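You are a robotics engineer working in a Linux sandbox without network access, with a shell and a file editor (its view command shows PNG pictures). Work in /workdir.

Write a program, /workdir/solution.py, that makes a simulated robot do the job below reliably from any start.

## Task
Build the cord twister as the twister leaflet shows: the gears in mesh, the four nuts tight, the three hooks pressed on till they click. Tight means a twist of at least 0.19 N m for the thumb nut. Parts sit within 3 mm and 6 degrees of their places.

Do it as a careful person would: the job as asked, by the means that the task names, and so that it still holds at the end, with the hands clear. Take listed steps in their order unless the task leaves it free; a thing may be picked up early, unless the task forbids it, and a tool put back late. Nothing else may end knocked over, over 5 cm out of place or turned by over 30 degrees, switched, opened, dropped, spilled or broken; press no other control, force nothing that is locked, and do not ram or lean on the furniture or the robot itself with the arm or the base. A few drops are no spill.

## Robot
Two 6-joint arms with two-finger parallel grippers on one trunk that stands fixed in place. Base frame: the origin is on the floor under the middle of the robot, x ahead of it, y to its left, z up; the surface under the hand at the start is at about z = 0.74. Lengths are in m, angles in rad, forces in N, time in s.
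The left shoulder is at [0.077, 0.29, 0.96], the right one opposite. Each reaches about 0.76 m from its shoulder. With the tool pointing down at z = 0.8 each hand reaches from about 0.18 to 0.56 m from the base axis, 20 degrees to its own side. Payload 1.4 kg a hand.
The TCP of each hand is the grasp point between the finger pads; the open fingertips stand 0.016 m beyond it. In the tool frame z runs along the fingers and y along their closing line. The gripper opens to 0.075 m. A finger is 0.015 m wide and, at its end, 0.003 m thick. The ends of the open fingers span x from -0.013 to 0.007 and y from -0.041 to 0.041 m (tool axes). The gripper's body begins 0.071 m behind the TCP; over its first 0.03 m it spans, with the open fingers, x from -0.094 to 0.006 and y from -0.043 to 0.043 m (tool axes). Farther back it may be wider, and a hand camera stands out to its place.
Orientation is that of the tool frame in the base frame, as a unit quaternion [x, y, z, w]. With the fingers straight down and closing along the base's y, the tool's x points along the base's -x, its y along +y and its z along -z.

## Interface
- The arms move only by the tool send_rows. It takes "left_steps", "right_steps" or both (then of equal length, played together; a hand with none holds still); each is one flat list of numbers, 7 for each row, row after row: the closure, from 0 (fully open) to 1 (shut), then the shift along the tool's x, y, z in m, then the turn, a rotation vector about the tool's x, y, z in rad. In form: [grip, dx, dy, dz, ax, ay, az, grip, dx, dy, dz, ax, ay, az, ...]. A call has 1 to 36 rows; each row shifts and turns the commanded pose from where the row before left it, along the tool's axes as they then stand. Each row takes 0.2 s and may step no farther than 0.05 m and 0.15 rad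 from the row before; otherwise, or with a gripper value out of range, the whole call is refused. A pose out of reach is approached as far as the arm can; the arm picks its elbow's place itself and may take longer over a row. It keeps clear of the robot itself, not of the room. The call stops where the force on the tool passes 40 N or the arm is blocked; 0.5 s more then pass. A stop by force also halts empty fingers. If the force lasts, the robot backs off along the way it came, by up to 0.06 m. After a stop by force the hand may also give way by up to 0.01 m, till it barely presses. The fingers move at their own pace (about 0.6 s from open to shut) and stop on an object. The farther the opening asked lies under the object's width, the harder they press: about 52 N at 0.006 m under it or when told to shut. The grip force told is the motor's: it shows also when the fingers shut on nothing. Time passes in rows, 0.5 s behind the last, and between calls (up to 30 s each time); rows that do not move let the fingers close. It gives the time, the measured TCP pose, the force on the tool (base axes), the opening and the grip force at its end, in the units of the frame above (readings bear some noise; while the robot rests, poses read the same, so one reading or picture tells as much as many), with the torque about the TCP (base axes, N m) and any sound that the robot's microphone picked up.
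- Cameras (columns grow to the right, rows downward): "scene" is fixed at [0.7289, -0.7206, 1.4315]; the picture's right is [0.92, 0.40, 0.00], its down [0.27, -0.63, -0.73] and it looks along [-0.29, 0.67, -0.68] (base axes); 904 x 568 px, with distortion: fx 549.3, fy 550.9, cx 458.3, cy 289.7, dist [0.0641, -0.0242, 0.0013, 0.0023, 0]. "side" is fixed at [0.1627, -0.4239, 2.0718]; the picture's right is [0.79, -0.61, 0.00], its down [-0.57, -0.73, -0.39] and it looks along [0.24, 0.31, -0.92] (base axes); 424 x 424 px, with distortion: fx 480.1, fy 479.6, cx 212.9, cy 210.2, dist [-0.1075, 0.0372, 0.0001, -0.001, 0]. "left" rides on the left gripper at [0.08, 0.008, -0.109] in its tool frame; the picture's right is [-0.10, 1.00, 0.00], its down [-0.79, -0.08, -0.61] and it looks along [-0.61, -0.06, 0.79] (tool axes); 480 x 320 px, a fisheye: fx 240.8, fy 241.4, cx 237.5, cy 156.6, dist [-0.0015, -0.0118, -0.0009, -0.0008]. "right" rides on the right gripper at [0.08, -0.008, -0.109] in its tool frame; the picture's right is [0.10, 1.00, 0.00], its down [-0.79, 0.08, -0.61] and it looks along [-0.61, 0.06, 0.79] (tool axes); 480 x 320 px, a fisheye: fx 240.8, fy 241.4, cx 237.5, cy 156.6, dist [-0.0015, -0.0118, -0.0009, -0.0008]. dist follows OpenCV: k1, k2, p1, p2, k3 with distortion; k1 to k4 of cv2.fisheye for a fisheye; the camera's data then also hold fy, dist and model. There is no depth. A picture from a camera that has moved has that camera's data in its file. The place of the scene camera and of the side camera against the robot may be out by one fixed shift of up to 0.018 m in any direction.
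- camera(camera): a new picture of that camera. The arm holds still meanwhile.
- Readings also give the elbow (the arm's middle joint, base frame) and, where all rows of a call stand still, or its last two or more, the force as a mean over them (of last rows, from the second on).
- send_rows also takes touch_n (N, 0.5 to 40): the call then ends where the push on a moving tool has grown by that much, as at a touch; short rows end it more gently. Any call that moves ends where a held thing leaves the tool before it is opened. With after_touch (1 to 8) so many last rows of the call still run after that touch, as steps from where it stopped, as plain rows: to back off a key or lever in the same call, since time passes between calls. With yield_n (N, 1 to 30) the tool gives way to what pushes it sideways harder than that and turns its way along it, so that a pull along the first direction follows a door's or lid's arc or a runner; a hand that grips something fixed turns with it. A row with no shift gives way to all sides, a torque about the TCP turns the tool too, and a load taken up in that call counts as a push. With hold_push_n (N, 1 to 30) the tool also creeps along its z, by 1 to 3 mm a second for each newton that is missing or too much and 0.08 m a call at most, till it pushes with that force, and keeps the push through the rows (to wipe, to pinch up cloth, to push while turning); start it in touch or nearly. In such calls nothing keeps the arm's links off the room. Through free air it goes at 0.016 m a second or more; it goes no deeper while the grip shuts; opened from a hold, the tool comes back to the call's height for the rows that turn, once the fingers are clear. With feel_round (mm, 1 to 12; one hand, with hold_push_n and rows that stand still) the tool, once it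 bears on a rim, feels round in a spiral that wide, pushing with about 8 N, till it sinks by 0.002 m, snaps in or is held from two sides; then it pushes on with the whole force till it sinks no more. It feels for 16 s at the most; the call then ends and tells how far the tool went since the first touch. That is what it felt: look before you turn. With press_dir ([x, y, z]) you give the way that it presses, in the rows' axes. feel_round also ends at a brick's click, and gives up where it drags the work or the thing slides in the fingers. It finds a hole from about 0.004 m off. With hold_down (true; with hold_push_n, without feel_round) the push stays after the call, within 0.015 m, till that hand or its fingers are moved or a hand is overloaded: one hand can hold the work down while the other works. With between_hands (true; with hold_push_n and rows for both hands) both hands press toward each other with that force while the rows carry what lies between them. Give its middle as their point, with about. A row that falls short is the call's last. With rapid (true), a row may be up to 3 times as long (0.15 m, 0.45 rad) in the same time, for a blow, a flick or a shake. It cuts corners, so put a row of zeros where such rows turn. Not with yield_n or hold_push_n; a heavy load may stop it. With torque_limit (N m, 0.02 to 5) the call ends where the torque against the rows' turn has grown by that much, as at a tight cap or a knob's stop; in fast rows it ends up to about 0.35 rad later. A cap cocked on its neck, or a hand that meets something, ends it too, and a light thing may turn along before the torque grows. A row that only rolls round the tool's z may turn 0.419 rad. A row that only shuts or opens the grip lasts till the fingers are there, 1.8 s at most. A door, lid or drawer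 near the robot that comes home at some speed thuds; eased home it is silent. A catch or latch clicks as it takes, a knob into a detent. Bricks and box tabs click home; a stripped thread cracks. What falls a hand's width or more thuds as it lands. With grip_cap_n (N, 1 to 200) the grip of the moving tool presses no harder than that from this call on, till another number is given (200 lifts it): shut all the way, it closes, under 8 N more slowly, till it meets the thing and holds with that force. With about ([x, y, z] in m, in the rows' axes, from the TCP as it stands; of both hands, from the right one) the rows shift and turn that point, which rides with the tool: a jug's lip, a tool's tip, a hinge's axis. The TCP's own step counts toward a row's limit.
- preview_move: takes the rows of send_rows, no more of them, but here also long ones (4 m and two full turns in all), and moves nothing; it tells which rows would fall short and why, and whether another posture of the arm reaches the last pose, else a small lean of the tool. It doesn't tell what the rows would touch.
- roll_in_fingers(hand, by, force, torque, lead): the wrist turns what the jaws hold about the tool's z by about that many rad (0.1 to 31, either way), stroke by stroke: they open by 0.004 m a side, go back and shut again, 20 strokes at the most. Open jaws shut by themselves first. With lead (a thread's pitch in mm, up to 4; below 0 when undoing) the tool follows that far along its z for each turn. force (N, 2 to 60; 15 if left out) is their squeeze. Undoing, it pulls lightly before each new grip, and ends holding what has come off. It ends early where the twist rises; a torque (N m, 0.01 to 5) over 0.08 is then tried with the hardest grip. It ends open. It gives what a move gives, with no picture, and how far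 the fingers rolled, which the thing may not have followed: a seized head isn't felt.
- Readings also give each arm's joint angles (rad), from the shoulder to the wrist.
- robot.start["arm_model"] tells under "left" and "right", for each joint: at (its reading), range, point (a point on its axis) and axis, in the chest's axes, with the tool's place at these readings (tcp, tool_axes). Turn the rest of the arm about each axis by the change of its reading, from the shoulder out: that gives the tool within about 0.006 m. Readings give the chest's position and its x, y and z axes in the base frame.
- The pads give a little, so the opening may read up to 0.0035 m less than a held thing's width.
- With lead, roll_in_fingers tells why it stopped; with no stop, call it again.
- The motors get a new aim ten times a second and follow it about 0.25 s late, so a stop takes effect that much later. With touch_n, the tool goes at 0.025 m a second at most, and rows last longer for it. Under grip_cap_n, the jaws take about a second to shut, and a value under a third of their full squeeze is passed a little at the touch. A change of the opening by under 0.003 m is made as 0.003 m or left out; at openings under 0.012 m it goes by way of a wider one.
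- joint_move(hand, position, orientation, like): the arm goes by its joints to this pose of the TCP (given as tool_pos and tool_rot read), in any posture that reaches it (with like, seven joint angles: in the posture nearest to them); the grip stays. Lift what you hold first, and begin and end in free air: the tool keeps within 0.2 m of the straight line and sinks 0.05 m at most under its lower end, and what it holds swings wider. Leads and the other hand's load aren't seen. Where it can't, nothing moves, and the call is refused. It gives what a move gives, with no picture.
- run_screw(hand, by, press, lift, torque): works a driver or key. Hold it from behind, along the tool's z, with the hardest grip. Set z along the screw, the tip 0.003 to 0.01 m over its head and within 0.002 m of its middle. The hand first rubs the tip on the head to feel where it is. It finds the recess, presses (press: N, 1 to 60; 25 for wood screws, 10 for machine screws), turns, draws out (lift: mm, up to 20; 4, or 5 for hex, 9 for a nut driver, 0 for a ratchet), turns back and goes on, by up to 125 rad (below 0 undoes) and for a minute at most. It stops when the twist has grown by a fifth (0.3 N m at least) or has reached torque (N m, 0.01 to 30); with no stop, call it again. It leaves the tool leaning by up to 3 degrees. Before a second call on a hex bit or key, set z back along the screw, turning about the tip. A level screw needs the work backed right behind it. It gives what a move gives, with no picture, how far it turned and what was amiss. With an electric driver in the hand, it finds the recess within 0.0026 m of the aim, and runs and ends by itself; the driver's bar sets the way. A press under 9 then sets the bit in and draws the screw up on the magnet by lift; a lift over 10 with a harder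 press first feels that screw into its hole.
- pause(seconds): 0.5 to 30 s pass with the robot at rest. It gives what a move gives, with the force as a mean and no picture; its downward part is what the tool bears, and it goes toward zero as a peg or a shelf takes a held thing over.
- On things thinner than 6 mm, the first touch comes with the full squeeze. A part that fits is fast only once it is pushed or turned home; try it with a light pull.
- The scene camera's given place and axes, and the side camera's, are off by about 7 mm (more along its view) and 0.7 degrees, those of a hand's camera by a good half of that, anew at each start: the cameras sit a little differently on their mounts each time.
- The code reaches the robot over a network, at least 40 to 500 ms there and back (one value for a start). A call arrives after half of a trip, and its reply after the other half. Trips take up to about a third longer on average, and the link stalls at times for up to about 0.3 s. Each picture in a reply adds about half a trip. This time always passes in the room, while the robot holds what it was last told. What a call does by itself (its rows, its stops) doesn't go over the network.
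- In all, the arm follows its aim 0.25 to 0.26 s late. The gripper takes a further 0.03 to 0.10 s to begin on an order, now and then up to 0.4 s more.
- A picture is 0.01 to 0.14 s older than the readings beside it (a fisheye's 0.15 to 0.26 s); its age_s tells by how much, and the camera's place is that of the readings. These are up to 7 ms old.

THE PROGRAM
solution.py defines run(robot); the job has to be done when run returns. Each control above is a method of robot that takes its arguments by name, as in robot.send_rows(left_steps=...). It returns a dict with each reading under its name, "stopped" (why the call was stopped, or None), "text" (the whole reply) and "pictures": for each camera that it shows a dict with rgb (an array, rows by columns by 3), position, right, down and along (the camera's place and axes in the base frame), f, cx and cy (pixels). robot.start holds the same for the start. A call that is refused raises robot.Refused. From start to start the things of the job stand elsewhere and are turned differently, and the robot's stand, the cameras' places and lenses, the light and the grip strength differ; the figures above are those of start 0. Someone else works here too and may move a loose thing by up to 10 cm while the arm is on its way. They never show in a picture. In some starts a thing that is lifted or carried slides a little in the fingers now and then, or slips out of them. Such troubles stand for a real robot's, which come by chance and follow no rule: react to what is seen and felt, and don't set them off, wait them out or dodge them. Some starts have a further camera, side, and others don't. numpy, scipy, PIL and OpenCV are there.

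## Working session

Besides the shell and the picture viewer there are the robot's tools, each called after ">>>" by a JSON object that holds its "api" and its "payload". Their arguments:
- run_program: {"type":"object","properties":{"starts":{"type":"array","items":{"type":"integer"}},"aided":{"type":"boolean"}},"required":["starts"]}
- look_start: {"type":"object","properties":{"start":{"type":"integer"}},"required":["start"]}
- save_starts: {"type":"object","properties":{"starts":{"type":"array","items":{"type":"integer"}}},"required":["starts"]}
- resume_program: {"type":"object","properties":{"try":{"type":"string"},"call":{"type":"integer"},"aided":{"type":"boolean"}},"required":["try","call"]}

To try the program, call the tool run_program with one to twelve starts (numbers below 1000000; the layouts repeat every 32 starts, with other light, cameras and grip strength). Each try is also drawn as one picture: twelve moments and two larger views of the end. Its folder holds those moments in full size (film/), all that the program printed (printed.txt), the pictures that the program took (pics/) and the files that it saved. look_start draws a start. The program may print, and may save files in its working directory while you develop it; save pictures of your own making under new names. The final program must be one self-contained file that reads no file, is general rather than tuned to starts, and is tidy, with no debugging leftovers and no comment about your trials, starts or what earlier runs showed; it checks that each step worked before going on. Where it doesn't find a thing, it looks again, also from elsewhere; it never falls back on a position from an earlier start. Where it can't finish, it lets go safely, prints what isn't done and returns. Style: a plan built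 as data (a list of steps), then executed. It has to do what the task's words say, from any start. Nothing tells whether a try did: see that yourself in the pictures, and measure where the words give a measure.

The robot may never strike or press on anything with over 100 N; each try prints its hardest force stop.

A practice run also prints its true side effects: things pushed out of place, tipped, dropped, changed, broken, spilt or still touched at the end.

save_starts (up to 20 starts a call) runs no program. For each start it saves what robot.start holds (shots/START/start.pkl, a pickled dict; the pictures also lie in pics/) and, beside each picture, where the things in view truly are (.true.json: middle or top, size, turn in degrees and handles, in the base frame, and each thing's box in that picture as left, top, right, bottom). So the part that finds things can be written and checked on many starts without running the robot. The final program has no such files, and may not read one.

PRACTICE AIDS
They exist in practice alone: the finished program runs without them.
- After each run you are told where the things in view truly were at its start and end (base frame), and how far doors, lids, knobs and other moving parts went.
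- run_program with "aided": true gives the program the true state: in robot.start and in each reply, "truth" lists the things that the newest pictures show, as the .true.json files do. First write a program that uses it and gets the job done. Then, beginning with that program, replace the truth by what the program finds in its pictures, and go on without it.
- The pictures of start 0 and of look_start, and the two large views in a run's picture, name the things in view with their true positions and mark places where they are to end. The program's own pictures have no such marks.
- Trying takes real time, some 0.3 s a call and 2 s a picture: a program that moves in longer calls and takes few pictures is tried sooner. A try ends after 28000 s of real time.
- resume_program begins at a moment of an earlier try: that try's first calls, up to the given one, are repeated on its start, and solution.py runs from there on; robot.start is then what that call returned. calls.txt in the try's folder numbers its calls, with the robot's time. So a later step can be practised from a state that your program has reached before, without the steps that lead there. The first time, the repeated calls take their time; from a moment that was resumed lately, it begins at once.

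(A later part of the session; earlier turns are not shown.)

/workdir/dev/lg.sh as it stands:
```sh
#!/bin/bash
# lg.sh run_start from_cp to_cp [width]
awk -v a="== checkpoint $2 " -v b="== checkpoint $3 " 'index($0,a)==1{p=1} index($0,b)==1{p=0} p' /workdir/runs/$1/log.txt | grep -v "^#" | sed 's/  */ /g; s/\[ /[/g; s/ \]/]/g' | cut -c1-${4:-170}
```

>>> {"api": "run_program", "payload": {"starts": [88,91,94,65,67,69,79,83,85,92,66], "aided": true}}

```text
start 88: the program ran to its end; ended at 1774 s after 966 calls; force stops 0; side effects: none; picture: runs/041_start88/film.png
truly, at the start (base frame, m): drive gear middle [0.453, 0.345, 0.783], turned -42.0 degrees; small gear middle [0.565, 0.24, 0.8], turned -90.0 degrees; small gear middle [0.505, 0.24, 0.8], turned -90.0 degrees; small gear middle [0.445, 0.24, 0.8], turned -90.0 degrees; spacer middle [0.39, 0.094, 0.766], turned -139.0 degrees; spacer middle [0.386, -0.01, 0.766], turned -77.0 degrees; spacer middle [0.482, -0.144, 0.766], turned 31.0 degrees; spacer middle [0.491, -0.309, 0.758], turned 19.0 degrees; gear cover middle [0.622, -0.157, 0.775], turned -90.0 degrees; thumb nut middle [0.373, -0.077, 0.752], turned -85.0 degrees; thumb nut middle [0.432, -0.124, 0.755], turned -90.0 degrees; thumb nut middle [0.445, -0.299, 0.747], turned -11.0 degrees; thumb nut middle [0.613, -0.269, 0.75], turned -121.0 degrees; strand hook middle [0.712, 0.28, 0.756], turned -107.0 degrees; strand hook middle [0.717, 0.104, 0.75], turned -53.0 degrees; strand hook middle [0.384, 0.188, 0.75], turned 91.0 degrees
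truly, at the end (base frame, m): drive gear middle [0.589, 0.064, 0.791], turned -47.0 degrees; small gear middle [0.63, 0.064, 0.805], turned -120.0 degrees; small gear middle [0.57, 0.1, 0.805], turned -101.0 degrees; small gear middle [0.569, 0.029, 0.805], turned -107.0 degrees; spacer middle [0.648, 0.122, 0.796], turned -129.0 degrees; spacer middle [0.531, 0.123, 0.796], turned -49.0 degrees; spacer middle [0.647, 0.007, 0.796], turned 41.0 degrees; spacer middle [0.531, 0.007, 0.796], turned 48.0 degrees; gear cover middle [0.59, 0.064, 0.825], turned -90.0 degrees; thumb nut middle [0.532, 0.123, 0.831], turned -153.0 degrees; thumb nut middle [0.648, 0.122, 0.831], turned -59.0 degrees; thumb nut middle [0.531, 0.007, 0.825], turned -21.0 degrees; thumb nut middle [0.647, 0.006, 0.831], turned -4.0 degrees; strand hook middle [0.57, 0.1, 0.842], turned 20.0 degrees; strand hook middle [0.569, 0.03, 0.842], turned 88.0 degrees; strand hook middle [0.63, 0.064, 0.842], turned 113.0 degrees
left 0 [] ear rake rake rake rake rake ear ear ear ear cer cer cer cer W ver nut nut nut x W nut ook snap ook snap ook snap calls 966 real 1640 cpu 177 MB 468

start 91: the program ran to its end; ended at 2564 s after 1424 calls; force stops 0; side effects: none; picture: runs/041_start91/film.png
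truly, at the start (base frame, m): drive gear middle [0.377, 0.158, 0.775], turned 0.0 degrees; small gear middle [0.565, 0.19, 0.8], turned -90.0 degrees; small gear middle [0.505, 0.19, 0.8], turned -90.0 degrees; small gear middle [0.445, 0.19, 0.8], turned -90.0 degrees; spacer middle [0.736, -0.047, 0.748], turned -93.0 degrees; spacer middle [0.437, -0.1, 0.766], turned 2.0 degrees; spacer middle [0.583, -0.378, 0.758], turned 105.0 degrees; spacer middle [0.433, -0.373, 0.758], turned 49.0 degrees; gear cover middle [0.622, -0.207, 0.775], turned -90.0 degrees; thumb nut middle [0.392, -0.12, 0.755], turned 150.0 degrees; thumb nut middle [0.376, -0.048, 0.748], turned 70.0 degrees; thumb nut middle [0.714, -0.213, 0.755], turned 45.0 degrees; thumb nut middle [0.532, -0.38, 0.747], turned 174.0 degrees; strand hook middle [0.702, 0.201, 0.756], turned -175.0 degrees; strand hook middle [0.714, 0.063, 0.759], turned 140.0 degrees; strand hook middle [0.433, 0.263, 0.756], turned -126.0 degrees
truly, at the end (base frame, m): drive gear middle [0.59, 0.015, 0.791], turned 21.0 degrees; small gear middle [0.63, 0.015, 0.805], turned -108.0 degrees; small gear middle [0.57, 0.05, 0.805], turned -92.0 degrees; small gear middle [0.57, -0.02, 0.805], turned -100.0 degrees; spacer middle [0.532, -0.044, 0.796], turned -50.0 degrees; spacer middle [0.647, 0.073, 0.796], turned 34.0 degrees; spacer middle [0.648, -0.043, 0.796], turned 125.0 degrees; spacer middle [0.532, 0.073, 0.796], turned 99.0 degrees; gear cover middle [0.59, 0.015, 0.825], turned -90.0 degrees; thumb nut middle [0.648, -0.043, 0.831], turned 143.0 degrees; thumb nut middle [0.647, 0.073, 0.831], turned 48.0 degrees; thumb nut middle [0.532, -0.043, 0.831], turned 52.0 degrees; thumb nut middle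 [0.531, 0.073, 0.825], turned -165.0 degrees; strand hook middle [0.63, 0.016, 0.842], turned 126.0 degrees; strand hook middle [0.57, -0.02, 0.842], turned -14.0 degrees; strand hook middle [0.57, 0.05, 0.842], turned -65.0 degrees
#873 set nut 2 on: the thumb nut lies elsewhere than it seemed to
#979 set nut 3 on: the thumb nut is not where it was
#1219 set nut 4 on: the nut is the other way up
left 0 [] ear rake push push rake rake rake push rake push rake push push ear jig W ear push push push push x W ear ear ear cer cer cer cer W ver x W nut x W x x x nut nut push push push push x W x x nut ook snap x W ook snap ook snap calls 1424 real 2243 cpu 327 MB 866

start 94: the program ran to its end; ended at 1680 s after 982 calls; force stops 0; side effects: none; picture: runs/041_start94/film.png
truly, at the start (base frame, m): drive gear middle [0.475, 0.174, 0.783], turned -10.0 degrees; small gear middle [0.615, 0.24, 0.8], turned -90.0 degrees; small gear middle [0.555, 0.24, 0.8], turned -90.0 degrees; small gear middle [0.495, 0.24, 0.8], turned -90.0 degrees; spacer middle [0.438, -0.041, 0.766], turned -124.0 degrees; spacer middle [0.756, 0.016, 0.766], turned 16.0 degrees; spacer middle [0.633, -0.327, 0.758], turned 127.0 degrees; spacer middle [0.509, -0.291, 0.758], turned 157.0 degrees; gear cover middle [0.672, -0.157, 0.775], turned -90.0 degrees; thumb nut middle [0.423, 0.04, 0.752], turned -85.0 degrees; thumb nut middle [0.422, -0.1, 0.747], turned -120.0 degrees; thumb nut middle [0.444, -0.218, 0.755], turned -179.0 degrees; thumb nut middle [0.505, -0.147, 0.755], turned -142.0 degrees; strand hook middle [0.636, 0.191, 0.756], turned -52.0 degrees; strand hook middle [0.569, 0.39, 0.75], turned -27.0 degrees; strand hook middle [0.478,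 0.386, 0.756], turned -38.0 degrees
truly, at the end (base frame, m): drive gear middle [0.64, 0.065, 0.791], turned 0.0 degrees; small gear middle [0.68, 0.065, 0.805], turned -104.0 degrees; small gear middle [0.62, 0.1, 0.805], turned -117.0 degrees; small gear middle [0.62, 0.03, 0.805], turned -99.0 degrees; spacer middle [0.698, 0.123, 0.796], turned -92.0 degrees; spacer middle [0.582, 0.007, 0.796], turned 91.0 degrees; spacer middle [0.698, 0.006, 0.796], turned 156.0 degrees; spacer middle [0.582, 0.123, 0.796], turned -163.0 degrees; gear cover middle [0.639, 0.065, 0.825], turned -90.0 degrees; thumb nut middle [0.582, 0.123, 0.831], turned -68.0 degrees; thumb nut middle [0.582, 0.007, 0.831], turned -86.0 degrees; thumb nut middle [0.698, 0.007, 0.825], turned 177.0 degrees; thumb nut middle [0.698, 0.123, 0.831], turned -120.0 degrees; strand hook middle [0.62, 0.03, 0.842], turned -45.0 degrees; strand hook middle [0.62, 0.1, 0.842], turned -19.0 degrees; strand hook middle [0.681, 0.065, 0.842], turned -27.0 degrees
#883 press hook 3 on: the hook is not where it was
left 0 [] ear jig rake rake rake ear ear ear ear cer cer jig cer cer W ver nut nut nut nut ook snap ook snap x W ook snap calls 982 real 1680 cpu 181 MB 463

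start 65: the program ran to its end; ended at 2106 s after 977 calls; force stops 0; side effects: none; picture: runs/041_start65/film.png
truly, at the start (base frame, m): drive gear middle [0.491, 0.324, 0.783], turned 88.0 degrees; small gear middle [0.565, 0.24, 0.8], turned -90.0 degrees; small gear middle [0.505, 0.24, 0.8], turned -90.0 degrees; small gear middle [0.445, 0.24, 0.8], turned -90.0 degrees; spacer middle [0.678, -0.055, 0.766], turned -59.0 degrees; spacer middle [0.4, 0.15, 0.766], turned -174.0 degrees; spacer middle [0.552, -0.27, 0.758], turned -140.0 degrees; spacer middle [0.417, -0.247, 0.766], turned 1.0 degrees; gear cover middle [0.622, -0.157, 0.775], turned -90.0 degrees; thumb nut middle [0.424, -0.018, 0.755], turned -80.0 degrees; thumb nut middle [0.709, 0.029, 0.755], turned 118.0 degrees; thumb nut middle [0.516, -0.15, 0.755], turned 26.0 degrees; thumb nut middle [0.387, -0.147, 0.755], turned 90.0 degrees; strand hook middle [0.642, 0.39, 0.75], turned 8.0 degrees; strand hook middle [0.507, 0.408, 0.75], turned 169.0 degrees; strand hook middle [0.693, 0.242, 0.756], turned -20.0 degrees
truly, at the end (base frame, m): drive gear middle [0.589, 0.064, 0.791], turned 84.0 degrees; small gear middle [0.629, 0.064, 0.805], turned -95.0 degrees; small gear middle [0.569, 0.099, 0.805], turned -104.0 degrees; small gear middle [0.569, 0.029, 0.805], turned -117.0 degrees; spacer middle [0.646, 0.006, 0.796], turned -48.0 degrees; spacer middle [0.646, 0.123, 0.796], turned -173.0 degrees; spacer middle [0.53, 0.006, 0.796], turned -104.0 degrees; spacer middle [0.53, 0.123, 0.796], turned 40.0 degrees; gear cover middle [0.589, 0.064, 0.825], turned -90.0 degrees; thumb nut middle [0.646, 0.122, 0.825], turned -98.0 degrees;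 thumb nut middle [0.531, 0.006, 0.831], turned -102.0 degrees; thumb nut middle [0.647, 0.006, 0.831], turned 50.0 degrees; thumb nut middle [0.53, 0.122, 0.831], turned 122.0 degrees; strand hook middle [0.569, 0.1, 0.842], turned 92.0 degrees; strand hook middle [0.63, 0.064, 0.842], turned 19.0 degrees; strand hook middle [0.568, 0.029, 0.842], turned -135.0 degrees
left 0 [] ear rake push push rake push push ear rake ear ear ear ear cer cer cer cer W ver x W nut nut nut nut ook snap ook snap ook snap calls 977 real 1897 cpu 200 MB 490

start 67: the program ran to its end; ended at 1737 s after 1062 calls; force stops 0; side effects: none; picture: runs/041_start67/film.png
truly, at the start (base frame, m): drive gear middle [0.637, 0.4, 0.783], turned -104.0 degrees; small gear middle [0.565, 0.29, 0.8], turned -90.0 degrees; small gear middle [0.505, 0.29, 0.8], turned -90.0 degrees; small gear middle [0.445, 0.29, 0.8], turned -90.0 degrees; spacer middle [0.392, -0.043, 0.766], turned -81.0 degrees; spacer middle [0.366, 0.138, 0.748], turned 89.0 degrees; spacer middle [0.435, -0.28, 0.758], turned -43.0 degrees; spacer middle [0.398, -0.273, 0.758], turned -54.0 degrees; gear cover middle [0.622, -0.107, 0.775], turned -90.0 degrees; thumb nut middle [0.695, 0.074, 0.755], turned -175.0 degrees; thumb nut middle [0.675, -0.012, 0.755], turned -162.0 degrees; thumb nut middle [0.44, -0.219, 0.748], turned -152.0 degrees; thumb nut middle [0.553, -0.259, 0.747], turned -162.0 degrees; strand hook middle [0.536, 0.348, 0.756], turned -112.0 degrees; strand hook middle [0.443, 0.152, 0.756], turned -154.0 degrees; strand hook middle [0.404, 0.322, 0.756], turned 47.0 degrees
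truly, at the end (base frame, m): drive gear middle [0.59, 0.115, 0.791], turned -108.0 degrees; small gear middle [0.63, 0.115, 0.805], turned -102.0 degrees; small gear middle [0.569, 0.15, 0.805], turned -115.0 degrees; small gear middle [0.569, 0.08, 0.805], turned -124.0 degrees; spacer middle [0.647, 0.057, 0.796], turned -62.0 degrees; spacer middle [0.648, 0.172, 0.796], turned 81.0 degrees; spacer middle [0.532, 0.174, 0.796], turned 7.0 degrees; spacer middle [0.531, 0.057, 0.796], turned -17.0 degrees; gear cover middle [0.59, 0.114, 0.825], turned -90.0 degrees; thumb nut middle [0.648, 0.173, 0.831], turned -179.0 degrees; thumb nut middle [0.647, 0.057, 0.831], turned -152.0 degrees; thumb nut middle [0.532, 0.173, 0.825], turned -58.0 degrees; thumb nut middle [0.531, 0.057, 0.831], turned -118.0 degrees; strand hook middle [0.57, 0.079, 0.842], turned -71.0 degrees; strand hook middle [0.57, 0.15, 0.842], turned 6.0 degrees; strand hook middle [0.63, 0.115, 0.842], turned -10.0 degrees
#898 press hook 1 on: the hook binds before it is down
left 0 [] ear rake rake ear ear ear ear cer cer cer cer W ver x W nut nut x W x nut x W x nut x W ook JAM ook JAM ook JAM x W ook snap ook snap ook snap calls 1062 real 1747 cpu 172 MB 489

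start 69: the program ran to its end; ended at 1470 s after 865 calls; force stops 0; side effects: none; picture: runs/041_start69/film.png
truly, at the start (base frame, m): drive gear middle [0.539, 0.395, 0.783], turned 103.0 degrees; small gear middle [0.415, 0.29, 0.8], turned -90.0 degrees; small gear middle [0.355, 0.29, 0.8], turned -90.0 degrees; small gear middle [0.295, 0.29, 0.8], turned -90.0 degrees; spacer middle [0.373, -0.033, 0.766], turned 15.0 degrees; spacer middle [0.323, -0.025, 0.766], turned -96.0 degrees; spacer middle [0.312, -0.184, 0.766], turned 34.0 degrees; spacer middle [0.307, -0.138, 0.766], turned 159.0 degrees; gear cover middle [0.472, -0.107, 0.775], turned -90.0 degrees; thumb nut middle [0.322, 0.023, 0.755], turned -70.0 degrees; thumb nut middle [0.229, 0.132, 0.751], turned 63.0 degrees; thumb nut middle [0.341, -0.265, 0.747], turned 42.0 degrees; thumb nut middle [0.396, -0.224, 0.747], turned -178.0 degrees; strand hook middle [0.257, 0.218, 0.756], turned 117.0 degrees; strand hook middle [0.284, 0.355, 0.756], turned -38.0 degrees; strand hook middle [0.274, 0.396, 0.756], turned 25.0 degrees
truly, at the end (base frame, m): drive gear middle [0.44, 0.115, 0.791], turned 90.0 degrees; small gear middle [0.48, 0.115, 0.805], turned -15.0 degrees; small gear middle [0.42, 0.15, 0.805], turned -116.0 degrees; small gear middle [0.42, 0.08, 0.805], turned -125.0 degrees; spacer middle [0.498, 0.173, 0.796], turned 46.0 degrees; spacer middle [0.498, 0.057, 0.796], turned -77.0 degrees; spacer middle [0.382, 0.057, 0.796], turned 55.0 degrees; spacer middle [0.383, 0.173, 0.796], turned -171.0 degrees; gear cover middle [0.441, 0.115, 0.825], turned -90.0 degrees; thumb nut middle [0.498, 0.173, 0.825], turned 35.0 degrees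; thumb nut middle [0.382, 0.057, 0.831], turned 27.0 degrees; thumb nut middle [0.382, 0.173, 0.831], turned 127.0 degrees; thumb nut middle [0.498, 0.057, 0.831], turned 150.0 degrees; strand hook middle [0.42, 0.081, 0.842], turned 66.0 degrees; strand hook middle [0.42, 0.15, 0.842], turned 1.0 degrees; strand hook middle [0.481, 0.115, 0.842], turned -80.0 degrees
left 0 [] ear ear jig x W ear jig x W ear cer cer cer cer W ver nut nut nut nut x W ook snap ook snap ook snap calls 865 real 1471 cpu 176 MB 469

start 79: the program ran to its end; ended at 2163 s after 1249 calls; force stops 0; side effects: none; picture: runs/041_start79/film.png
truly, at the start (base frame, m): drive gear middle [0.499, 0.369, 0.783], turned 21.0 degrees; small gear middle [0.565, 0.29, 0.8], turned -90.0 degrees; small gear middle [0.505, 0.29, 0.8], turned -90.0 degrees; small gear middle [0.445, 0.29, 0.8], turned -90.0 degrees; spacer middle [0.411, 0.215, 0.766], turned -28.0 degrees; spacer middle [0.458, 0.028, 0.766], turned -74.0 degrees; spacer middle [0.457, -0.09, 0.766], turned -43.0 degrees; spacer middle [0.403, -0.143, 0.766], turned 7.0 degrees; gear cover middle [0.622, -0.107, 0.775], turned -90.0 degrees; thumb nut middle [0.388, -0.058, 0.755], turned 162.0 degrees; thumb nut middle [0.607, 0.0, 0.755], turned -10.0 degrees; thumb nut middle [0.505, -0.282, 0.747], turned 164.0 degrees; thumb nut middle [0.376, -0.234, 0.747], turned 171.0 degrees; strand hook middle [0.55, 0.462, 0.748], turned 102.0 degrees; strand hook middle [0.71, 0.294, 0.756], turned -102.0 degrees; strand hook middle [0.724, 0.17, 0.75], turned 135.0 degrees
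truly, at the end (base frame, m): drive gear middle [0.59, 0.115, 0.791], turned 8.0 degrees; small gear middle [0.63, 0.115, 0.805], turned -118.0 degrees; small gear middle [0.57, 0.15, 0.805], turned -98.0 degrees; small gear middle [0.57, 0.08, 0.805], turned -108.0 degrees; spacer middle [0.532, 0.173, 0.796], turned -28.0 degrees; spacer middle [0.649, 0.173, 0.796], turned -54.0 degrees; spacer middle [0.648, 0.057, 0.796], turned -24.0 degrees; spacer middle [0.532, 0.057, 0.796], turned 27.0 degrees; gear cover middle [0.591, 0.116, 0.825], turned -90.0 degrees; thumb nut middle [0.648, 0.057, 0.831], turned -179.0 degrees; thumb nut middle [0.648, 0.173, 0.831], turned -62.0 degrees; thumb nut middle [0.532, 0.057, 0.831], turned -161.0 degrees; thumb nut middle [0.532, 0.173, 0.825], turned -167.0 degrees; strand hook middle [0.631, 0.115, 0.842], turned 12.0 degrees; strand hook middle [0.57, 0.08, 0.842], turned -107.0 degrees; strand hook middle [0.57, 0.15, 0.842], turned 148.0 degrees
#629 set nut 1 on: the left hand did not get to its place: stopped in row 5 (left hand): the held thing left the tool; the commanded pose is now the measured one
left 0 [] ear push push push push push push push push push push push ear ear jig x W ear cer cer cer cer W ver x W x x nut x W x x x nut x W nut nut x W ook snap x W x ook snap push x W x ook snap calls 1249 real 1942 cpu 242 MB 489

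start 83: the program ran to its end; ended at 1763 s after 901 calls; force stops 0; side effects: none; picture: runs/041_start83/film.png
truly, at the start (base frame, m): drive gear middle [0.72, 0.399, 0.775], turned -68.0 degrees; small gear middle [0.565, 0.29, 0.8], turned -90.0 degrees; small gear middle [0.505, 0.29, 0.8], turned -90.0 degrees; small gear middle [0.445, 0.29, 0.8], turned -90.0 degrees; spacer middle [0.361, -0.019, 0.748], turned -86.0 degrees; spacer middle [0.374, -0.055, 0.758], turned -111.0 degrees; spacer middle [0.51, -0.141, 0.766], turned 76.0 degrees; spacer middle [0.461, -0.194, 0.766], turned -78.0 degrees; gear cover middle [0.622, -0.107, 0.775], turned -90.0 degrees; thumb nut middle [0.422, 0.075, 0.755], turned -2.0 degrees; thumb nut middle [0.478, -0.009, 0.755], turned -173.0 degrees; thumb nut middle [0.501, -0.098, 0.755], turned -96.0 degrees; thumb nut middle [0.453, -0.241, 0.747], turned 152.0 degrees; strand hook middle [0.379, 0.212, 0.756], turned 84.0 degrees; strand hook middle [0.711, 0.141, 0.756], turned -115.0 degrees; strand hook middle [0.367, 0.429, 0.761], turned -8.0 degrees
truly, at the end (base frame, m): drive gear middle [0.589, 0.114, 0.791], turned -143.0 degrees; small gear middle [0.629, 0.115, 0.805], turned -108.0 degrees; small gear middle [0.568, 0.15, 0.805], turned -119.0 degrees; small gear middle [0.569, 0.079, 0.805], turned -97.0 degrees; spacer middle [0.647, 0.057, 0.796], turned 19.0 degrees; spacer middle [0.53, 0.172, 0.796], turned -70.0 degrees; spacer middle [0.647, 0.172, 0.796], turned 106.0 degrees; spacer middle [0.531, 0.057, 0.796], turned -58.0 degrees; gear cover middle [0.588, 0.115, 0.825], turned -90.0 degrees; thumb nut middle [0.646, 0.173, 0.831], turned 13.0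 degrees; thumb nut middle [0.647, 0.057, 0.831], turned -164.0 degrees; thumb nut middle [0.53, 0.172, 0.825], turned -110.0 degrees; thumb nut middle [0.531, 0.056, 0.831], turned -174.0 degrees; strand hook middle [0.569, 0.15, 0.842], turned 48.0 degrees; strand hook middle [0.569, 0.079, 0.842], turned -23.0 degrees; strand hook middle [0.629, 0.115, 0.842], turned -29.0 degrees
left 0 [] x W x ear jig rake rake rake rake ear ear ear ear cer cer cer cer W x ver nut nut nut nut ook snap ook snap ook snap calls 901 real 1627 cpu 166 MB 467

start 85: the program ran to its end; ended at 1655 s after 1027 calls; force stops 0; side effects: none; picture: runs/041_start85/film.png
truly, at the start (base frame, m): drive gear middle [0.412, 0.215, 0.783], turned 71.0 degrees; small gear middle [0.565, 0.29, 0.8], turned -90.0 degrees; small gear middle [0.505, 0.29, 0.8], turned -90.0 degrees; small gear middle [0.445, 0.29, 0.8], turned -90.0 degrees; spacer middle [0.367, 0.154, 0.748], turned -90.0 degrees; spacer middle [0.423, 0.046, 0.766], turned -33.0 degrees; spacer middle [0.367, -0.103, 0.748], turned -92.0 degrees; spacer middle [0.407, -0.161, 0.766], turned 47.0 degrees; gear cover middle [0.622, -0.107, 0.775], turned -90.0 degrees; thumb nut middle [0.714, 0.12, 0.755], turned -24.0 degrees; thumb nut middle [0.373, 0.107, 0.752], turned 62.0 degrees; thumb nut middle [0.623, -0.282, 0.747], turned 83.0 degrees; thumb nut middle [0.571, -0.223, 0.747], turned -37.0 degrees; strand hook middle [0.703, 0.356, 0.756], turned -153.0 degrees; strand hook middle [0.583, 0.223, 0.756], turned 11.0 degrees; strand hook middle [0.38, 0.276, 0.756], turned 54.0 degrees
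truly, at the end (base frame, m): drive gear middle [0.59, 0.114, 0.791], turned 84.0 degrees; small gear middle [0.631, 0.114, 0.805], turned -96.0 degrees; small gear middle [0.57, 0.15, 0.805], turned -103.0 degrees; small gear middle [0.57, 0.08, 0.805], turned -115.0 degrees; spacer middle [0.647, 0.057, 0.796], turned -113.0 degrees; spacer middle [0.649, 0.173, 0.796], turned -2.0 degrees; spacer middle [0.532, 0.173, 0.796], turned -130.0 degrees; spacer middle [0.532, 0.057, 0.796], turned 68.0 degrees; gear cover middle [0.591, 0.114, 0.825], turned -90.0 degrees; thumb nut middle [0.648, 0.173, 0.825], turned -8.0 degrees; thumb nut middle [0.648, 0.057, 0.831], turned -72.0 degrees; thumb nut middle [0.532, 0.057, 0.831], turned 122.0 degrees; thumb nut middle [0.532, 0.173, 0.831], turned -72.0 degrees; strand hook middle [0.57, 0.149, 0.842], turned -40.0 degrees; strand hook middle [0.631, 0.114, 0.842], turned -95.0 degrees; strand hook middle [0.57, 0.08, 0.842], turned 39.0 degrees
#911 press hook 2 on: the hook does not go into its place
left 0 [] ear push push rake ear ear ear ear cer cer cer cer W ver nut nut nut nut ook snap x W x x x x x x x x ook snap ook snap calls 1027 real 1684 cpu 173 MB 635

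start 92: the program ran to its end; ended at 4270 s after 1743 calls; force stops 0; side effects: none; picture: runs/041_start92/film.png
truly, at the start (base frame, m): drive gear middle [0.473, 0.436, 0.783], turned 41.0 degrees; small gear middle [0.565, 0.29, 0.8], turned -90.0 degrees; small gear middle [0.505, 0.29, 0.8], turned -90.0 degrees; small gear middle [0.445, 0.29, 0.8], turned -90.0 degrees; spacer middle [0.387, 0.002, 0.766], turned -46.0 degrees; spacer middle [0.685, 0.008, 0.766], turned 64.0 degrees; spacer middle [0.537, -0.222, 0.758], turned 0.0 degrees; spacer middle [0.493, -0.25, 0.758], turned -43.0 degrees; gear cover middle [0.622, -0.107, 0.775], turned -90.0 degrees; thumb nut middle [0.43, 0.031, 0.755], turned -143.0 degrees; thumb nut middle [0.504, -0.061, 0.755], turned 33.0 degrees; thumb nut middle [0.526, -0.137, 0.755], turned -10.0 degrees; thumb nut middle [0.451, -0.13, 0.755], turned 78.0 degrees; strand hook middle [0.694, 0.381, 0.756], turned -143.0 degrees; strand hook middle [0.702, 0.43, 0.756], turned -102.0 degrees; strand hook middle [0.685, 0.063, 0.756], turned -9.0 degrees
truly, at the end (base frame, m): drive gear middle [0.593, 0.116, 0.791], turned 61.0 degrees; small gear middle [0.633, 0.116, 0.805], turned -116.0 degrees; small gear middle [0.572, 0.151, 0.805], turned -97.0 degrees; small gear middle [0.573, 0.081, 0.805], turned -107.0 degrees; spacer middle [0.65, 0.174, 0.796], turned -11.0 degrees; spacer middle [0.643, -0.005, 0.756], turned 141.0 degrees; spacer middle [0.651, 0.058, 0.796], turned 19.0 degrees; spacer middle [0.534, 0.173, 0.796], turned 6.0 degrees; gear cover middle [0.623, -0.106, 0.775], turned -90.0 degrees; thumb nut middle [0.431, 0.032, 0.755], turned -143.0 degrees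; thumb nut middle [0.505, -0.06, 0.755], turned 33.0 degrees; thumb nut middle [0.527, -0.136, 0.755], turned -10.0 degrees; thumb nut middle [0.452, -0.129, 0.755], turned 78.0 degrees; strand hook middle [0.695, 0.382, 0.756], turned -143.0 degrees; strand hook middle [0.703, 0.43, 0.756], turned -102.0 degrees; strand hook middle [0.597, 0.03, 0.757], turned -123.0 degrees
#593 fetch the parts from behind the base: the left hand did not get to its place: stopped in row 17 (left hand): the held thing left the tool; the commanded pose is now the measured one
#996 slide spacer 1 on: the spacer is not where it was
#1094 slide spacer 1 on: a spacer is nowhere to be seen
#1380 slide spacer 4 on: no hand can bring a spacer to its place
#1436 slide spacer 4 on: no hand can bring a spacer to its place
#1490 slide spacer 4 on: no hand can bring a spacer to its place
#1540 slide spacer 4 on: no hand can bring a spacer to its place
#1592 slide spacer 4 on: no hand can bring a spacer to its place
#1644 slide spacer 4 on: no hand can bring a spacer to its place
#1696 slide spacer 4 on: no hand can bring a spacer to its place
#1741 slide spacer 4 on: no hand can bring a spacer to its place
left 10 slide spacer 4 on ear rake rake rake rake rake rake rake rake rake rake push rake ear W ear push ear jig x W ear ear cer cer jig cer W cer jig jig jig cer jig jig calls 1743 real 3224 cpu 895 MB 570

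start 66: the program ran to its end; ended at 1541 s after 812 calls; force stops 0; side effects: none; picture: runs/041_start66/film.png
truly, at the start (base frame, m): drive gear middle [0.358, 0.41, 0.783], turned -159.0 degrees; small gear middle [0.515, 0.34, 0.8], turned -90.0 degrees; small gear middle [0.455, 0.34, 0.8], turned -90.0 degrees; small gear middle [0.395, 0.34, 0.8], turned -90.0 degrees; spacer middle [0.362, 0.088, 0.766], turned 86.0 degrees; spacer middle [0.437, 0.277, 0.766], turned -49.0 degrees; spacer middle [0.403, -0.228, 0.758], turned -2.0 degrees; spacer middle [0.575, -0.158, 0.766], turned -61.0 degrees; gear cover middle [0.572, -0.057, 0.775], turned -90.0 degrees; thumb nut middle [0.565, 0.042, 0.755], turned 170.0 degrees; thumb nut middle [0.427, 0.067, 0.755], turned 86.0 degrees; thumb nut middle [0.359, -0.235, 0.747], turned -170.0 degrees; thumb nut middle [0.511, -0.168, 0.751], turned 61.0 degrees; strand hook middle [0.389, 0.134, 0.756], turned -145.0 degrees; strand hook middle [0.414, 0.388, 0.756], turned -8.0 degrees; strand hook middle [0.593, 0.502, 0.748], turned 90.0 degrees
truly, at the end (base frame, m): drive gear middle [0.539, 0.164, 0.791], turned 178.0 degrees; small gear middle [0.58, 0.165, 0.805], turned -101.0 degrees; small gear middle [0.519, 0.199, 0.805], turned -51.0 degrees; small gear middle [0.52, 0.129, 0.805], turned -28.0 degrees; spacer middle [0.599, 0.107, 0.796], turned 98.0 degrees; spacer middle [0.596, 0.222, 0.796], turned -59.0 degrees; spacer middle [0.482, 0.106, 0.796], turned 28.0 degrees; spacer middle [0.481, 0.221, 0.796], turned -31.0 degrees; gear cover middle [0.54, 0.163, 0.825], turned -89.0 degrees; thumb nut middle [0.596, 0.223, 0.831], turned 171.0 degrees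; thumb nut middle [0.598, 0.107, 0.825], turned 65.0 degrees; thumb nut middle [0.482, 0.105, 0.831], turned -140.0 degrees; thumb nut middle [0.48, 0.221, 0.831], turned -137.0 degrees; strand hook middle [0.519, 0.199, 0.842], turned -6.0 degrees; strand hook middle [0.58, 0.164, 0.842], turned -76.0 degrees; strand hook middle [0.519, 0.129, 0.842], turned -125.0 degrees
left 0 [] ear push ear ear ear cer cer cer cer W ver nut nut nut W nut nut ook snap ook snap x W x ook snap calls 812 real 1484 cpu 130 MB 593
```

```bash
cd /workdir && grep -n "== checkpoint" runs/041_start92/log.txt && bash dev/lg.sh 041_start92 3 4 190 | grep -v "SIGHT\|EASE\|track\|INSPECT" | head -120
```

```text
1:== checkpoint 0 call 0 find the base real 0 cpu 4 MB 178
56:== checkpoint 1 call 54 find the parts real 106 cpu 19 MB 205
161:== checkpoint 2 call 142 set the drive gear in real 465 cpu 82 MB 464
210:== checkpoint 3 call 176 fetch the parts from behind the base real 499 cpu 84 MB 464
1126:== checkpoint 4 call 884 mesh small gear 1 real 2110 cpu 591 MB 501
1179:== checkpoint 5 call 916 mesh small gear 2 real 2142 cpu 594 MB 501
1257:== checkpoint 6 call 964 mesh small gear 3 real 2191 cpu 597 MB 501
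1308:== checkpoint 7 call 994 slide spacer 1 on real 2216 cpu 600 MB 501
1534:== checkpoint 8 call 1182 slide spacer 2 on real 2424 cpu 651 MB 501
1592:== checkpoint 9 call 1222 slide spacer 3 on real 2472 cpu 653 MB 501
1761:== checkpoint 10 call 1329 slide spacer 4 on real 2602 cpu 661 MB 570
2272:== checkpoint 10e call 1741
== checkpoint 3 call 176 fetch the parts from behind the base real 499 cpu 84 MB 464
 PLAN hook at [680. 59. 756.] spots 0 0.0s -> None
 PLAN hook at [680. 59. 756.] spots 0 0.0s -> None
 PUSH worth 8.0 hook at [94. -56. -22.] 3s left gap 0 tilt 51.0 q [-11. 78. 37. 30. -42. 86.] by [-0. -20. 0.] rod None
 PUSH? worth 45.0 hook at [94. -56. -22.] 2s left gap 0.0074 tilt 48.0 q [-14. 64. 52. 16. -15. 6.] by [-0. -20. 0.] rod None
 PUSH? worth 33.0 hook at [94. -56. -22.] 2s right gap 0.0074 tilt 66.0 q [26. 73. 48. -7. 15. 17.] by [-0. -20. 0.] rod None
 PLAN hook at [680. 59. 756.] spots 0 0.0s -> None
 PLAN hook at [680. 59. 756.] spots 0 0.0s -> None
 PUSH worth 45.0 hook at [94. -56. -22.] 2s left gap 0.0066 tilt 48.0 q [-14. 64. 53. 15. -15. 6.] by [-0. -20. 0.] rod 9.0
 DO PUSH
 IDENT ov[44, 45] hook at [684. 59. 755.] asked [680. 39. 756.] sc 0.62 tilt 93.0 head 80.0 3.6s TRUE [4. 3. 1.] tilt 90 yaw 169.0
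 PLAN hook at [684. 59. 756.] spots 0 0.0s -> None
 PLAN hook at [684. 59. 756.] spots 0 0.0s -> None
 PUSH worth 48.0 hook at [98. -56. -22.] 2s left gap 0.0066 tilt 48.0 q [-16. 64. 52. 18. -23. 38.] by [-0. -20. 0.] rod 9.0
 DO PUSH
 IDENT ov[48, 49] hook at [683. 30. 768.] asked [684. 39. 756.] sc 0.40 tilt 51.0 head -100.0 3.8s TRUE [9. 27. -12.] tilt 90 yaw 149.0
 IDENT ov[50, 51, 52] hook at [684. 19. 763.] asked [683. 30. 756.] sc 0.24 tilt 1.0 head -139.0 5.4s TRUE [8. 38. -7.] tilt 90 yaw 149.0
 IDENT ov[53, 54] hook at [688. 55. 753.] asked [684. 49. 756.] sc 0.61 tilt 91.0 head 60.0 4.1s TRUE [4. 2. 3.] tilt 90 yaw 149.0
 PLAN hook at [688. 55. 756.] spots 0 0.0s -> None
 PLAN hook at [688. 55. 756.] spots 0 0.0s -> None
 PUSH worth 35.0 hook at [102. -60. -22.] 3s left gap 0.0066 tilt 48.0 q [-13. 61. 59. 10. -7. -26.] by [-0. -20. 0.] rod 26.0
 DO PUSH
 IDENT ov[57, 58] hook at [697. 3. 772.] asked [688. 35. 756.] sc 0.32 tilt 3.0 head -2.0 4.0s TRUE [-5. 54. -16.] tilt 90 yaw 149.0
 IDENT ov[59, 60, 61] hook at [696. -11. 762.] asked [697. 3. 756.] sc 0.29 tilt 88.0 head -94.0 5.9s TRUE [-4. 68. -6.] tilt 90 yaw 149.0
 IDENT ov[62, 63] hook at [689. 54. 752.] asked [684. 51. 756.] sc 0.57 tilt 94.0 head 56.0 4.5s TRUE [3. 3. 4.] tilt 90 yaw 149.0
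 PLAN hook at [689. 54. 756.] spots 0 0.0s -> None
 PLAN hook at [689. 54. 756.] spots 0 0.0s -> None
 PUSH worth 48.0 hook at [103. -61. -22.] 3s left gap 0.0066 tilt 57.0 q [-15. 58. 82. -15. -27. 95.] by [-5. -19. 0.] rod 55.0
 DO PUSH
 IDENT ov[66, 67] hook at [697. 20. 758.] asked [684. 35. 756.] sc 0.28 tilt 82.0 head 101.0 4.0s TRUE [-6. 36. -2.] tilt 90 yaw 149.0
 IDENT ov[68, 69, 70] hook at [689. 55. 755.] asked [687. 47. 756.] sc 0.60 tilt 91.0 head 59.0 6.1s TRUE [2. 1. 1.] tilt 90 yaw 149.0
 PLAN hook at [689. 55. 757.] spots 0 0.0s -> None
 PLAN hook at [689. 55. 757.] spots 0 0.0s -> None
 PUSH worth 35.0 hook at [103. -60. -21.] 2s left gap 0.0066 tilt 51.0 q [-25. 68. 45. 16. 20. -1.] by [-5. -19. 0.] rod 11.0
 DO PUSH
 IDENT ov[73, 74] hook at [701. 6. 758.] asked [684. 36. 756.] sc 0.31 tilt 92.0 head -64.0 3.7s TRUE [-10. 44. -2.] tilt 90 yaw 143.0
 IDENT ov[75, 76, 77] hook at [676. 41. 769.] asked [691. 41. 756.] sc 0.31 tilt 3.0 head -32.0 6.4s TRUE [15. 9. -13.] tilt 90 yaw 143.0
 IDENT ov[78, 79] hook at [684. 34. 743.] asked [682. 41. 756.] sc 0.33 tilt 91.0 head -88.0 3.6s TRUE [7. 16. 13.] tilt 90 yaw 143.0
 IDENT ov[80, 81, 82] hook at [687. 50. 757.] asked [684. 34. 756.] sc 0.58 tilt 93.0 head 55.0 5.4s TRUE [4. 0. -1.] tilt 90 yaw 143.0
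 PLAN hook at [687. 50. 756.] spots 0 0.0s -> None
 PLAN hook at [687. 50. 756.] spots 0 0.0s -> None
 PUSH worth 74.0 hook at [101. -65. -22.] 1s left gap 0.0066 tilt 48.0 q [-22. 67. 46. 17. -1. 28.] by [-30. -52. 0.] rod 18.0
 DO PUSH
 IDENT ov[85, 86] hook at [673. 15. 760.] asked [657. -2. 756.] sc 0.71 tilt 89.0 head 48.0 4.0s TRUE [4. 0. -4.] tilt 90 yaw 139.0
 PLAN hook at [673. 15. 757.] spots 0 0.1s -> right cost 6.5 w 17 tilt 45>45 final True to [660. -0. 757.]
 PLAN hook at [673. 15. 757.] spots 0 0.1s -> None
 PUSH worth 49.0 hook at [87. -100. -21.] 5s left gap 0.0066 tilt 51.0 q [-15. 72. 50. 6. -9. -61.] by [-9. -5. 0.] rod 52.0
 DO PUSH
 IDENT ov[89, 90] hook at [672. 13. 760.] asked [665. 10. 756.] sc 0.67 tilt 89.0 head 50.0 4.2s TRUE [5. 2. -4.] tilt 90 yaw 139.0
 PLAN hook at [672. 13. 757.] spots 0 0.1s -> right cost 6.3 w 17 tilt 45>45 final True to [659. -2. 757.]
 PLAN hook at [672. 13. 757.] spots 0 0.1s -> None
 PUSH worth 41.0 hook at [86. -102. -21.] 6s left gap 0.0066 tilt 63.0 q [-32. 74. 53. -8. 26. 49.] by [-7. -7. 0.] rod 51.0
 DO PUSH
 IDENT ov[93, 94] hook at [664. 10. 760.] asked [665. 6. 756.] sc 0.68 tilt 90.0 head 49.0 3.5s TRUE [4. 1. -4.] tilt 90 yaw 139.0
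 PLAN hook at [664. 10. 756.] spots 0 0.1s -> None
 PLAN hook at [664. 10. 756.] spots 0 0.1s -> None
 PUSH worth 24.0 hook at [78. -105. -22.] 4s left gap 0.0066 tilt 57.0 q [-27. 62. 63. -4. -0. 4.] by [-26. 15. 0.] rod 12.0
 DO PUSH
 IDENT ov[97, 98] hook at [643. 28. 758.] asked [638. 25. 756.] sc 0.66 tilt 88.0 head 31.0 3.4s TRUE [6. -0. -0.] tilt 88 yaw -59.0
 PLAN hook at [643. 28. 757.] spots 0 0.1s -> None
 PLAN hook at [643. 28. 757.] spots 0 0.1s -> None
 PUSH worth 80.0 hook at [57. -87. -21.] 2s left gap 0.0066 tilt 51.0 q [-34. 65. 56. 8. 15. 39.] by [-105. 0. 0.] rod 36.0
 DO PUSH
 IDENT ov[101, 102] hook at [540. 35. 766.] asked [538. 28. 756.] sc 0.16 tilt 74.0 head -177.0 3.1s TRUE [57. -4. -9.] tilt 90 yaw -128.0
 IDENT ov[103, 104] hook at [594. 25. 757.] asked [604. 20. 756.] sc 0.24 tilt 7.0 head -84.0 3.2s TRUE [3. 6. 0.] tilt 90 yaw -128.0
 IDENT ov[105, 106, 107] hook at [589. 33. 755.] asked [594. 25. 756.] sc 0.31 tilt 88.0 head 135.0 4.8s TRUE [8. -2. 2.] tilt 90 yaw -128.0
 IDENT ov[108, 109] hook at [455. -128. 755.] asked [461. -118. 756.] sc 0.17 tilt 90.0 head -143.0 2.7s TRUE [142. 159. 2.] tilt 90 yaw -128.0
 IDENT ov[110, 111] hook at [509. -61. 753.] asked [520. -56. 756.] sc 0.10 tilt 91.0 head -154.0 3.0s TRUE [88. 92. 4.] tilt 90 yaw -128.0
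 IDENT ov[112, 113] hook at [389. -7. 751.] asked [358. -17. 748.] sc 0.39 tilt 3.0 head -122.0 3.0s TRUE [208. 38. 6.] tilt 90 yaw -128.0
 IDENT ov[114, 115, 116] hook at [412. 13. 747.] asked [389. -7. 748.] sc 0.21 tilt 85.0 head 18.0 4.3s TRUE [185. 18. 10.] tilt 90 yaw -128.0
 IDENT ov[117, 118] hook at [389. -15. 767.] asked [386. -17. 756.] sc 0.20 tilt 3.0 head 166.0 2.9s TRUE [208. 46. -10.] tilt 90 yaw -128.0
 IDENT ov[119, 120, 121] hook at [391. -9. 756.] asked [389. -15. 756.] sc 0.22 tilt 52.0 head 94.0 4.1s TRUE [206. 40. 1.] tilt 90 yaw -128.0
 IDENT ov[122, 123] hook at [372. 16. 770.] asked [352. 31. 748.] sc 0.13 tilt 11.0 head -113.0 2.7s TRUE [225. 15. -13.] tilt 90 yaw -128.0
 IDENT ov[124, 125] hook at [560. -218. 750.] asked [551. -218. 748.] sc 0.13 tilt 89.0 head 0.0 2.8s TRUE [37. 249. 7.] tilt 90 yaw -128.0
 IDENT ov[126, 127] hook at [671. -19. 751.] asked [664. -29. 756.] sc 0.43 tilt 91.0 head -111.0 3.4s TRUE [-74. 50. 6.] tilt 90 yaw -128.0
 IDENT ov[128, 129, 130] hook at [670. -17. 756.] asked [671. -19. 756.] sc 0.00 tilt 89.0 head -112.0 4.6s TRUE [-73. 48. 1.] tilt 90 yaw -128.0
 IDENT ov[131, 132] hook at [404. 437. 744.] asked [378. 435. 748.] sc 0.35 tilt 80.0 head 5.0 2.8s TRUE [290. -56. 12.] tilt 90 yaw -143.0
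 IDENT ov[133, 134, 135] hook at [400. 434. 742.] asked [404. 437. 748.] sc 0.37 tilt 80.0 head 5.0 4.3s TRUE [294. -53. 14.] tilt 90 yaw -143.0
 IDENT ov[136, 137] hook at [533. -213. 737.] asked [517. -216. 748.] sc 0.18 tilt 98.0 head -89.0 2.9s TRUE [64. 244. 20.] tilt 90 yaw -128.0
 IDENT ov[138, 139] hook at [401. 436. 739.] asked [382. 435. 748.] sc 0.33 tilt 78.0 head 2.0 2.6s TRUE [293. -55. 17.] tilt 90 yaw -143.0
 IDENT ov[140, 141, 142] hook at [400. 433. 740.] asked [401. 436. 748.] sc 0.34 tilt 79.0 head 2.0 4.0s TRUE [294. -52. 16.] tilt 90 yaw -143.0
 IDENT ov[143, 144] hook at [378. 15. 772.] asked [386. 21. 756.] sc 0.31 tilt 5.0 head -22.0 3.2s TRUE [219. 16. -15.] tilt 90 yaw -128.0
 IDENT ov[145, 146, 147] hook at [398. 13. 764.] asked [378. 15. 756.] sc 0.09 tilt 92.0 head -74.0 4.4s TRUE [199. 18. -7.] tilt 90 yaw -128.0
 IDENT ov[148, 149] hook at [527. -211. 747.] asked [515. -206. 756.] sc 0.12 tilt 91.0 head -80.0 3.4s TRUE [70. 242. 10.] tilt 90 yaw -128.0
 IDENT ov[150, 151] hook at [666. -14. 769.] asked [666. -23. 756.] sc 0.44 tilt 44.0 head 98.0 3.9s TRUE [-69. 45. -12.] tilt 90 yaw -128.0
 IDENT ov[152, 153, 154] hook at [672. -20. 745.] asked [666. -14. 756.] sc 0.47 tilt 89.0 head -105.0 5.2s TRUE [-75. 51. 12.] tilt 90 yaw -128.0
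 PLAN hook at [672. -20. 745.] spots 0 0.0s -> None
 PLAN hook at [672. -20. 745.] spots 0 0.0s -> None
 PUSH worth 11.0 hook at [86. -135. -33.] 2s right gap 0 tilt 51.0 q [32. 74. 51. 4. -14. -36.] by [10. -3. 0.] rod None
 DO PUSH
 IDENT ov[156, 157] hook at [683. -21. 754.] asked [682. -23. 756.] sc 0.45 tilt 106.0 head -106.0 3.3s TRUE [-85. 52. 3.] tilt 90 yaw -128.0
 IDENT ov[158, 159, 160] hook at [683. -22. 754.] asked [683. -24. 756.] sc 0.46 tilt 88.0 head -110.0 5.1s TRUE [-85. 53. 3.] tilt 90 yaw -128.0
 PLAN hook at [683. -22. 756.] spots 0 0.0s -> None
 PLAN hook at [683. -22. 756.] spots 0 0.0s -> None
 PUSH worth 110.0 hook at [97. -136. -22.] 2s left gap 0.0066 tilt 66.0 q [-36. 76. 42. -1. 29. 13.] by [-75. 0. 0.] rod 29.0
 DO PUSH
 IDENT ov[163, 164] hook at [614. -13. 753.] asked [608. -22. 756.] sc 0.38 tilt 96.0 head -110.0 4.2s TRUE [-16. 44. 4.] tilt 90 yaw -128.0
 IDENT ov[165, 166, 167] hook at [614. -12. 752.] asked [614. -13. 756.] sc 0.39 tilt 95.0 head -110.0 5.9s TRUE [-16. 43. 5.] tilt 90 yaw -128.0
 IDENT ov[168, 169] hook at [615. 1. 770.] asked [614. -7. 756.] sc 0.30 tilt 6.0 head 115.0 4.3s TRUE [-17. 30. -13.] tilt 90 yaw -128.0
 IDENT ov[170, 171, 172] hook at [615. -12. 750.] asked [615. 1. 756.] sc 0.35 tilt 98.0 head -106.0 6.4s TRUE [-17. 43. 7.] tilt 90 yaw -128.0
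 IDENT ov[173, 174] hook at [465. -131. 757.] asked [467. -130. 756.] sc 0.17 tilt 93.0 head -141.0 3.9s TRUE [133. 162. 0.] tilt 90 yaw -128.0
 IDENT ov[175, 176] hook at [345. -70. 775.] asked [352. -59. 748.] sc 0.15 tilt 5.0 head -64.0 3.6s TRUE [253. 101. -18.] tilt 90 yaw -128.0
 IDENT ov[177, 178] hook at [514. -215. 752.] asked [549. -212. 748.] sc 0.18 tilt 89.0 head -152.0 3.3s TRUE [84. 246. 5.] tilt 90 yaw -128.0
 IDENT ov[179, 180] hook at [342. -140. 775.] asked [353. -131. 748.] sc 0.15 tilt 6.0 head -109.0 3.0s TRUE [256. 171. -18.] tilt 90 yaw -128.0
 IDENT ov[181, 182] hook at [539. -139. 745.] asked [535. -128. 756.] sc 0.17 tilt 99.0 head -173.0 3.1s TRUE [59. 170. 12.] tilt 90 yaw -128.0
 IDENT ov[183, 184] hook at [629. 14. 748.] asked [630. 19. 756.] sc 0.17 tilt 89.0 head -133.0 3.1s TRUE [-31. 17. 9.] tilt 90 yaw -128.0
 IDENT ov[185, 186] hook at [611. -14. 754.] asked [612. -9. 756.] sc 0.35 tilt 96.0 head -108.0 3.1s TRUE [-13. 45. 3.] tilt 90 yaw -128.0
 IDENT ov[187, 188, 189] hook at [614. -14. 751.] asked [611. -14. 756.] sc 0.36 tilt 92.0 head -112.0 5.0s TRUE [-16. 45. 6.] tilt 90 yaw -128.0
!!! fetch the parts from behind the base: the left hand did not get to its place: stopped in row 17 (left hand): the held thing left the tool; the commanded pose is now the measured one
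 IDENT ov[190, 191] drive gear at [435. 365. 775.] asked [383. 396. 778.] sc 0.65 tilt 52.0 head -48.0 3.2s TRUE [12. 1. -4.] tilt 54 yaw 29.0
 IDENT ov[192, 193] hook at [625. 10. 747.] asked [630. 19. 756.] sc 0.34 tilt 111.0 head 48.0 3.5s TRUE [-27. 21. 10.] tilt 90 yaw -128.0
 IDENT ov[194, 195, 196] hook at [618. 8. 762.] asked [625. 10. 756.] sc 0.37 tilt 53.0 head 79.0 5.2s TRUE [-20. 23. -5.] tilt 90 yaw -128.0
 IDENT ov[197, 198] hook at [620. 7. 757.] asked [612. -9. 756.] sc 0.48 tilt 60.0 head 83.0 3.5s TRUE [-22. 24. 0.] tilt 90 yaw -128.0
 IDENT ov[199, 200, 201] hook at [626. 16. 761.] asked [620. 7. 756.] sc 0.24 tilt 8.0 head 122.0 6.0s TRUE [-28. 15. -4.] tilt 90 yaw -128.0
 IDENT ov[202, 203] hook at [429. 395. 771.] asked [430. 390. 756.] sc 0.24 tilt 2.0 head 48.0 4.3s TRUE [265. -13. -15.] tilt 90 yaw -143.0
 IDENT ov[204, 205, 206] hook at [429. 382. 754.] asked [429. 395. 756.] sc 0.25 tilt 6.0 head -19.0 6.3s TRUE [265. 0. 2.] tilt 90 yaw -143.0
 IDENT ov[207, 208] hook at [555. -210. 734.] asked [551. -218. 748.] sc 0.17 tilt 99.0 head 29.0 3.2s TRUE [43. 241. 23.] tilt 90 yaw -128.0
 IDENT ov[209, 210] hook at [386. 431. 751.] asked [382. 439. 748.] sc 0.23 tilt 3.0 head -153.0 2.7s TRUE [308. -49. 5.] tilt 90 yaw -143.0
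 IDENT ov[211, 212, 213] hook at [399. 437. 747.] asked [386. 431. 748.] sc 0.35 tilt 72.0 head 9.0 4.0s TRUE [295. -55. 9.] tilt 90 yaw -143.0
 IDENT ov[214, 215] hook at [622. 13. 754.] asked [612. -5. 756.] sc 0.48 tilt 86.0 head 68.0 3.8s TRUE [-24. 18. 3.] tilt 90 yaw -128.0
```

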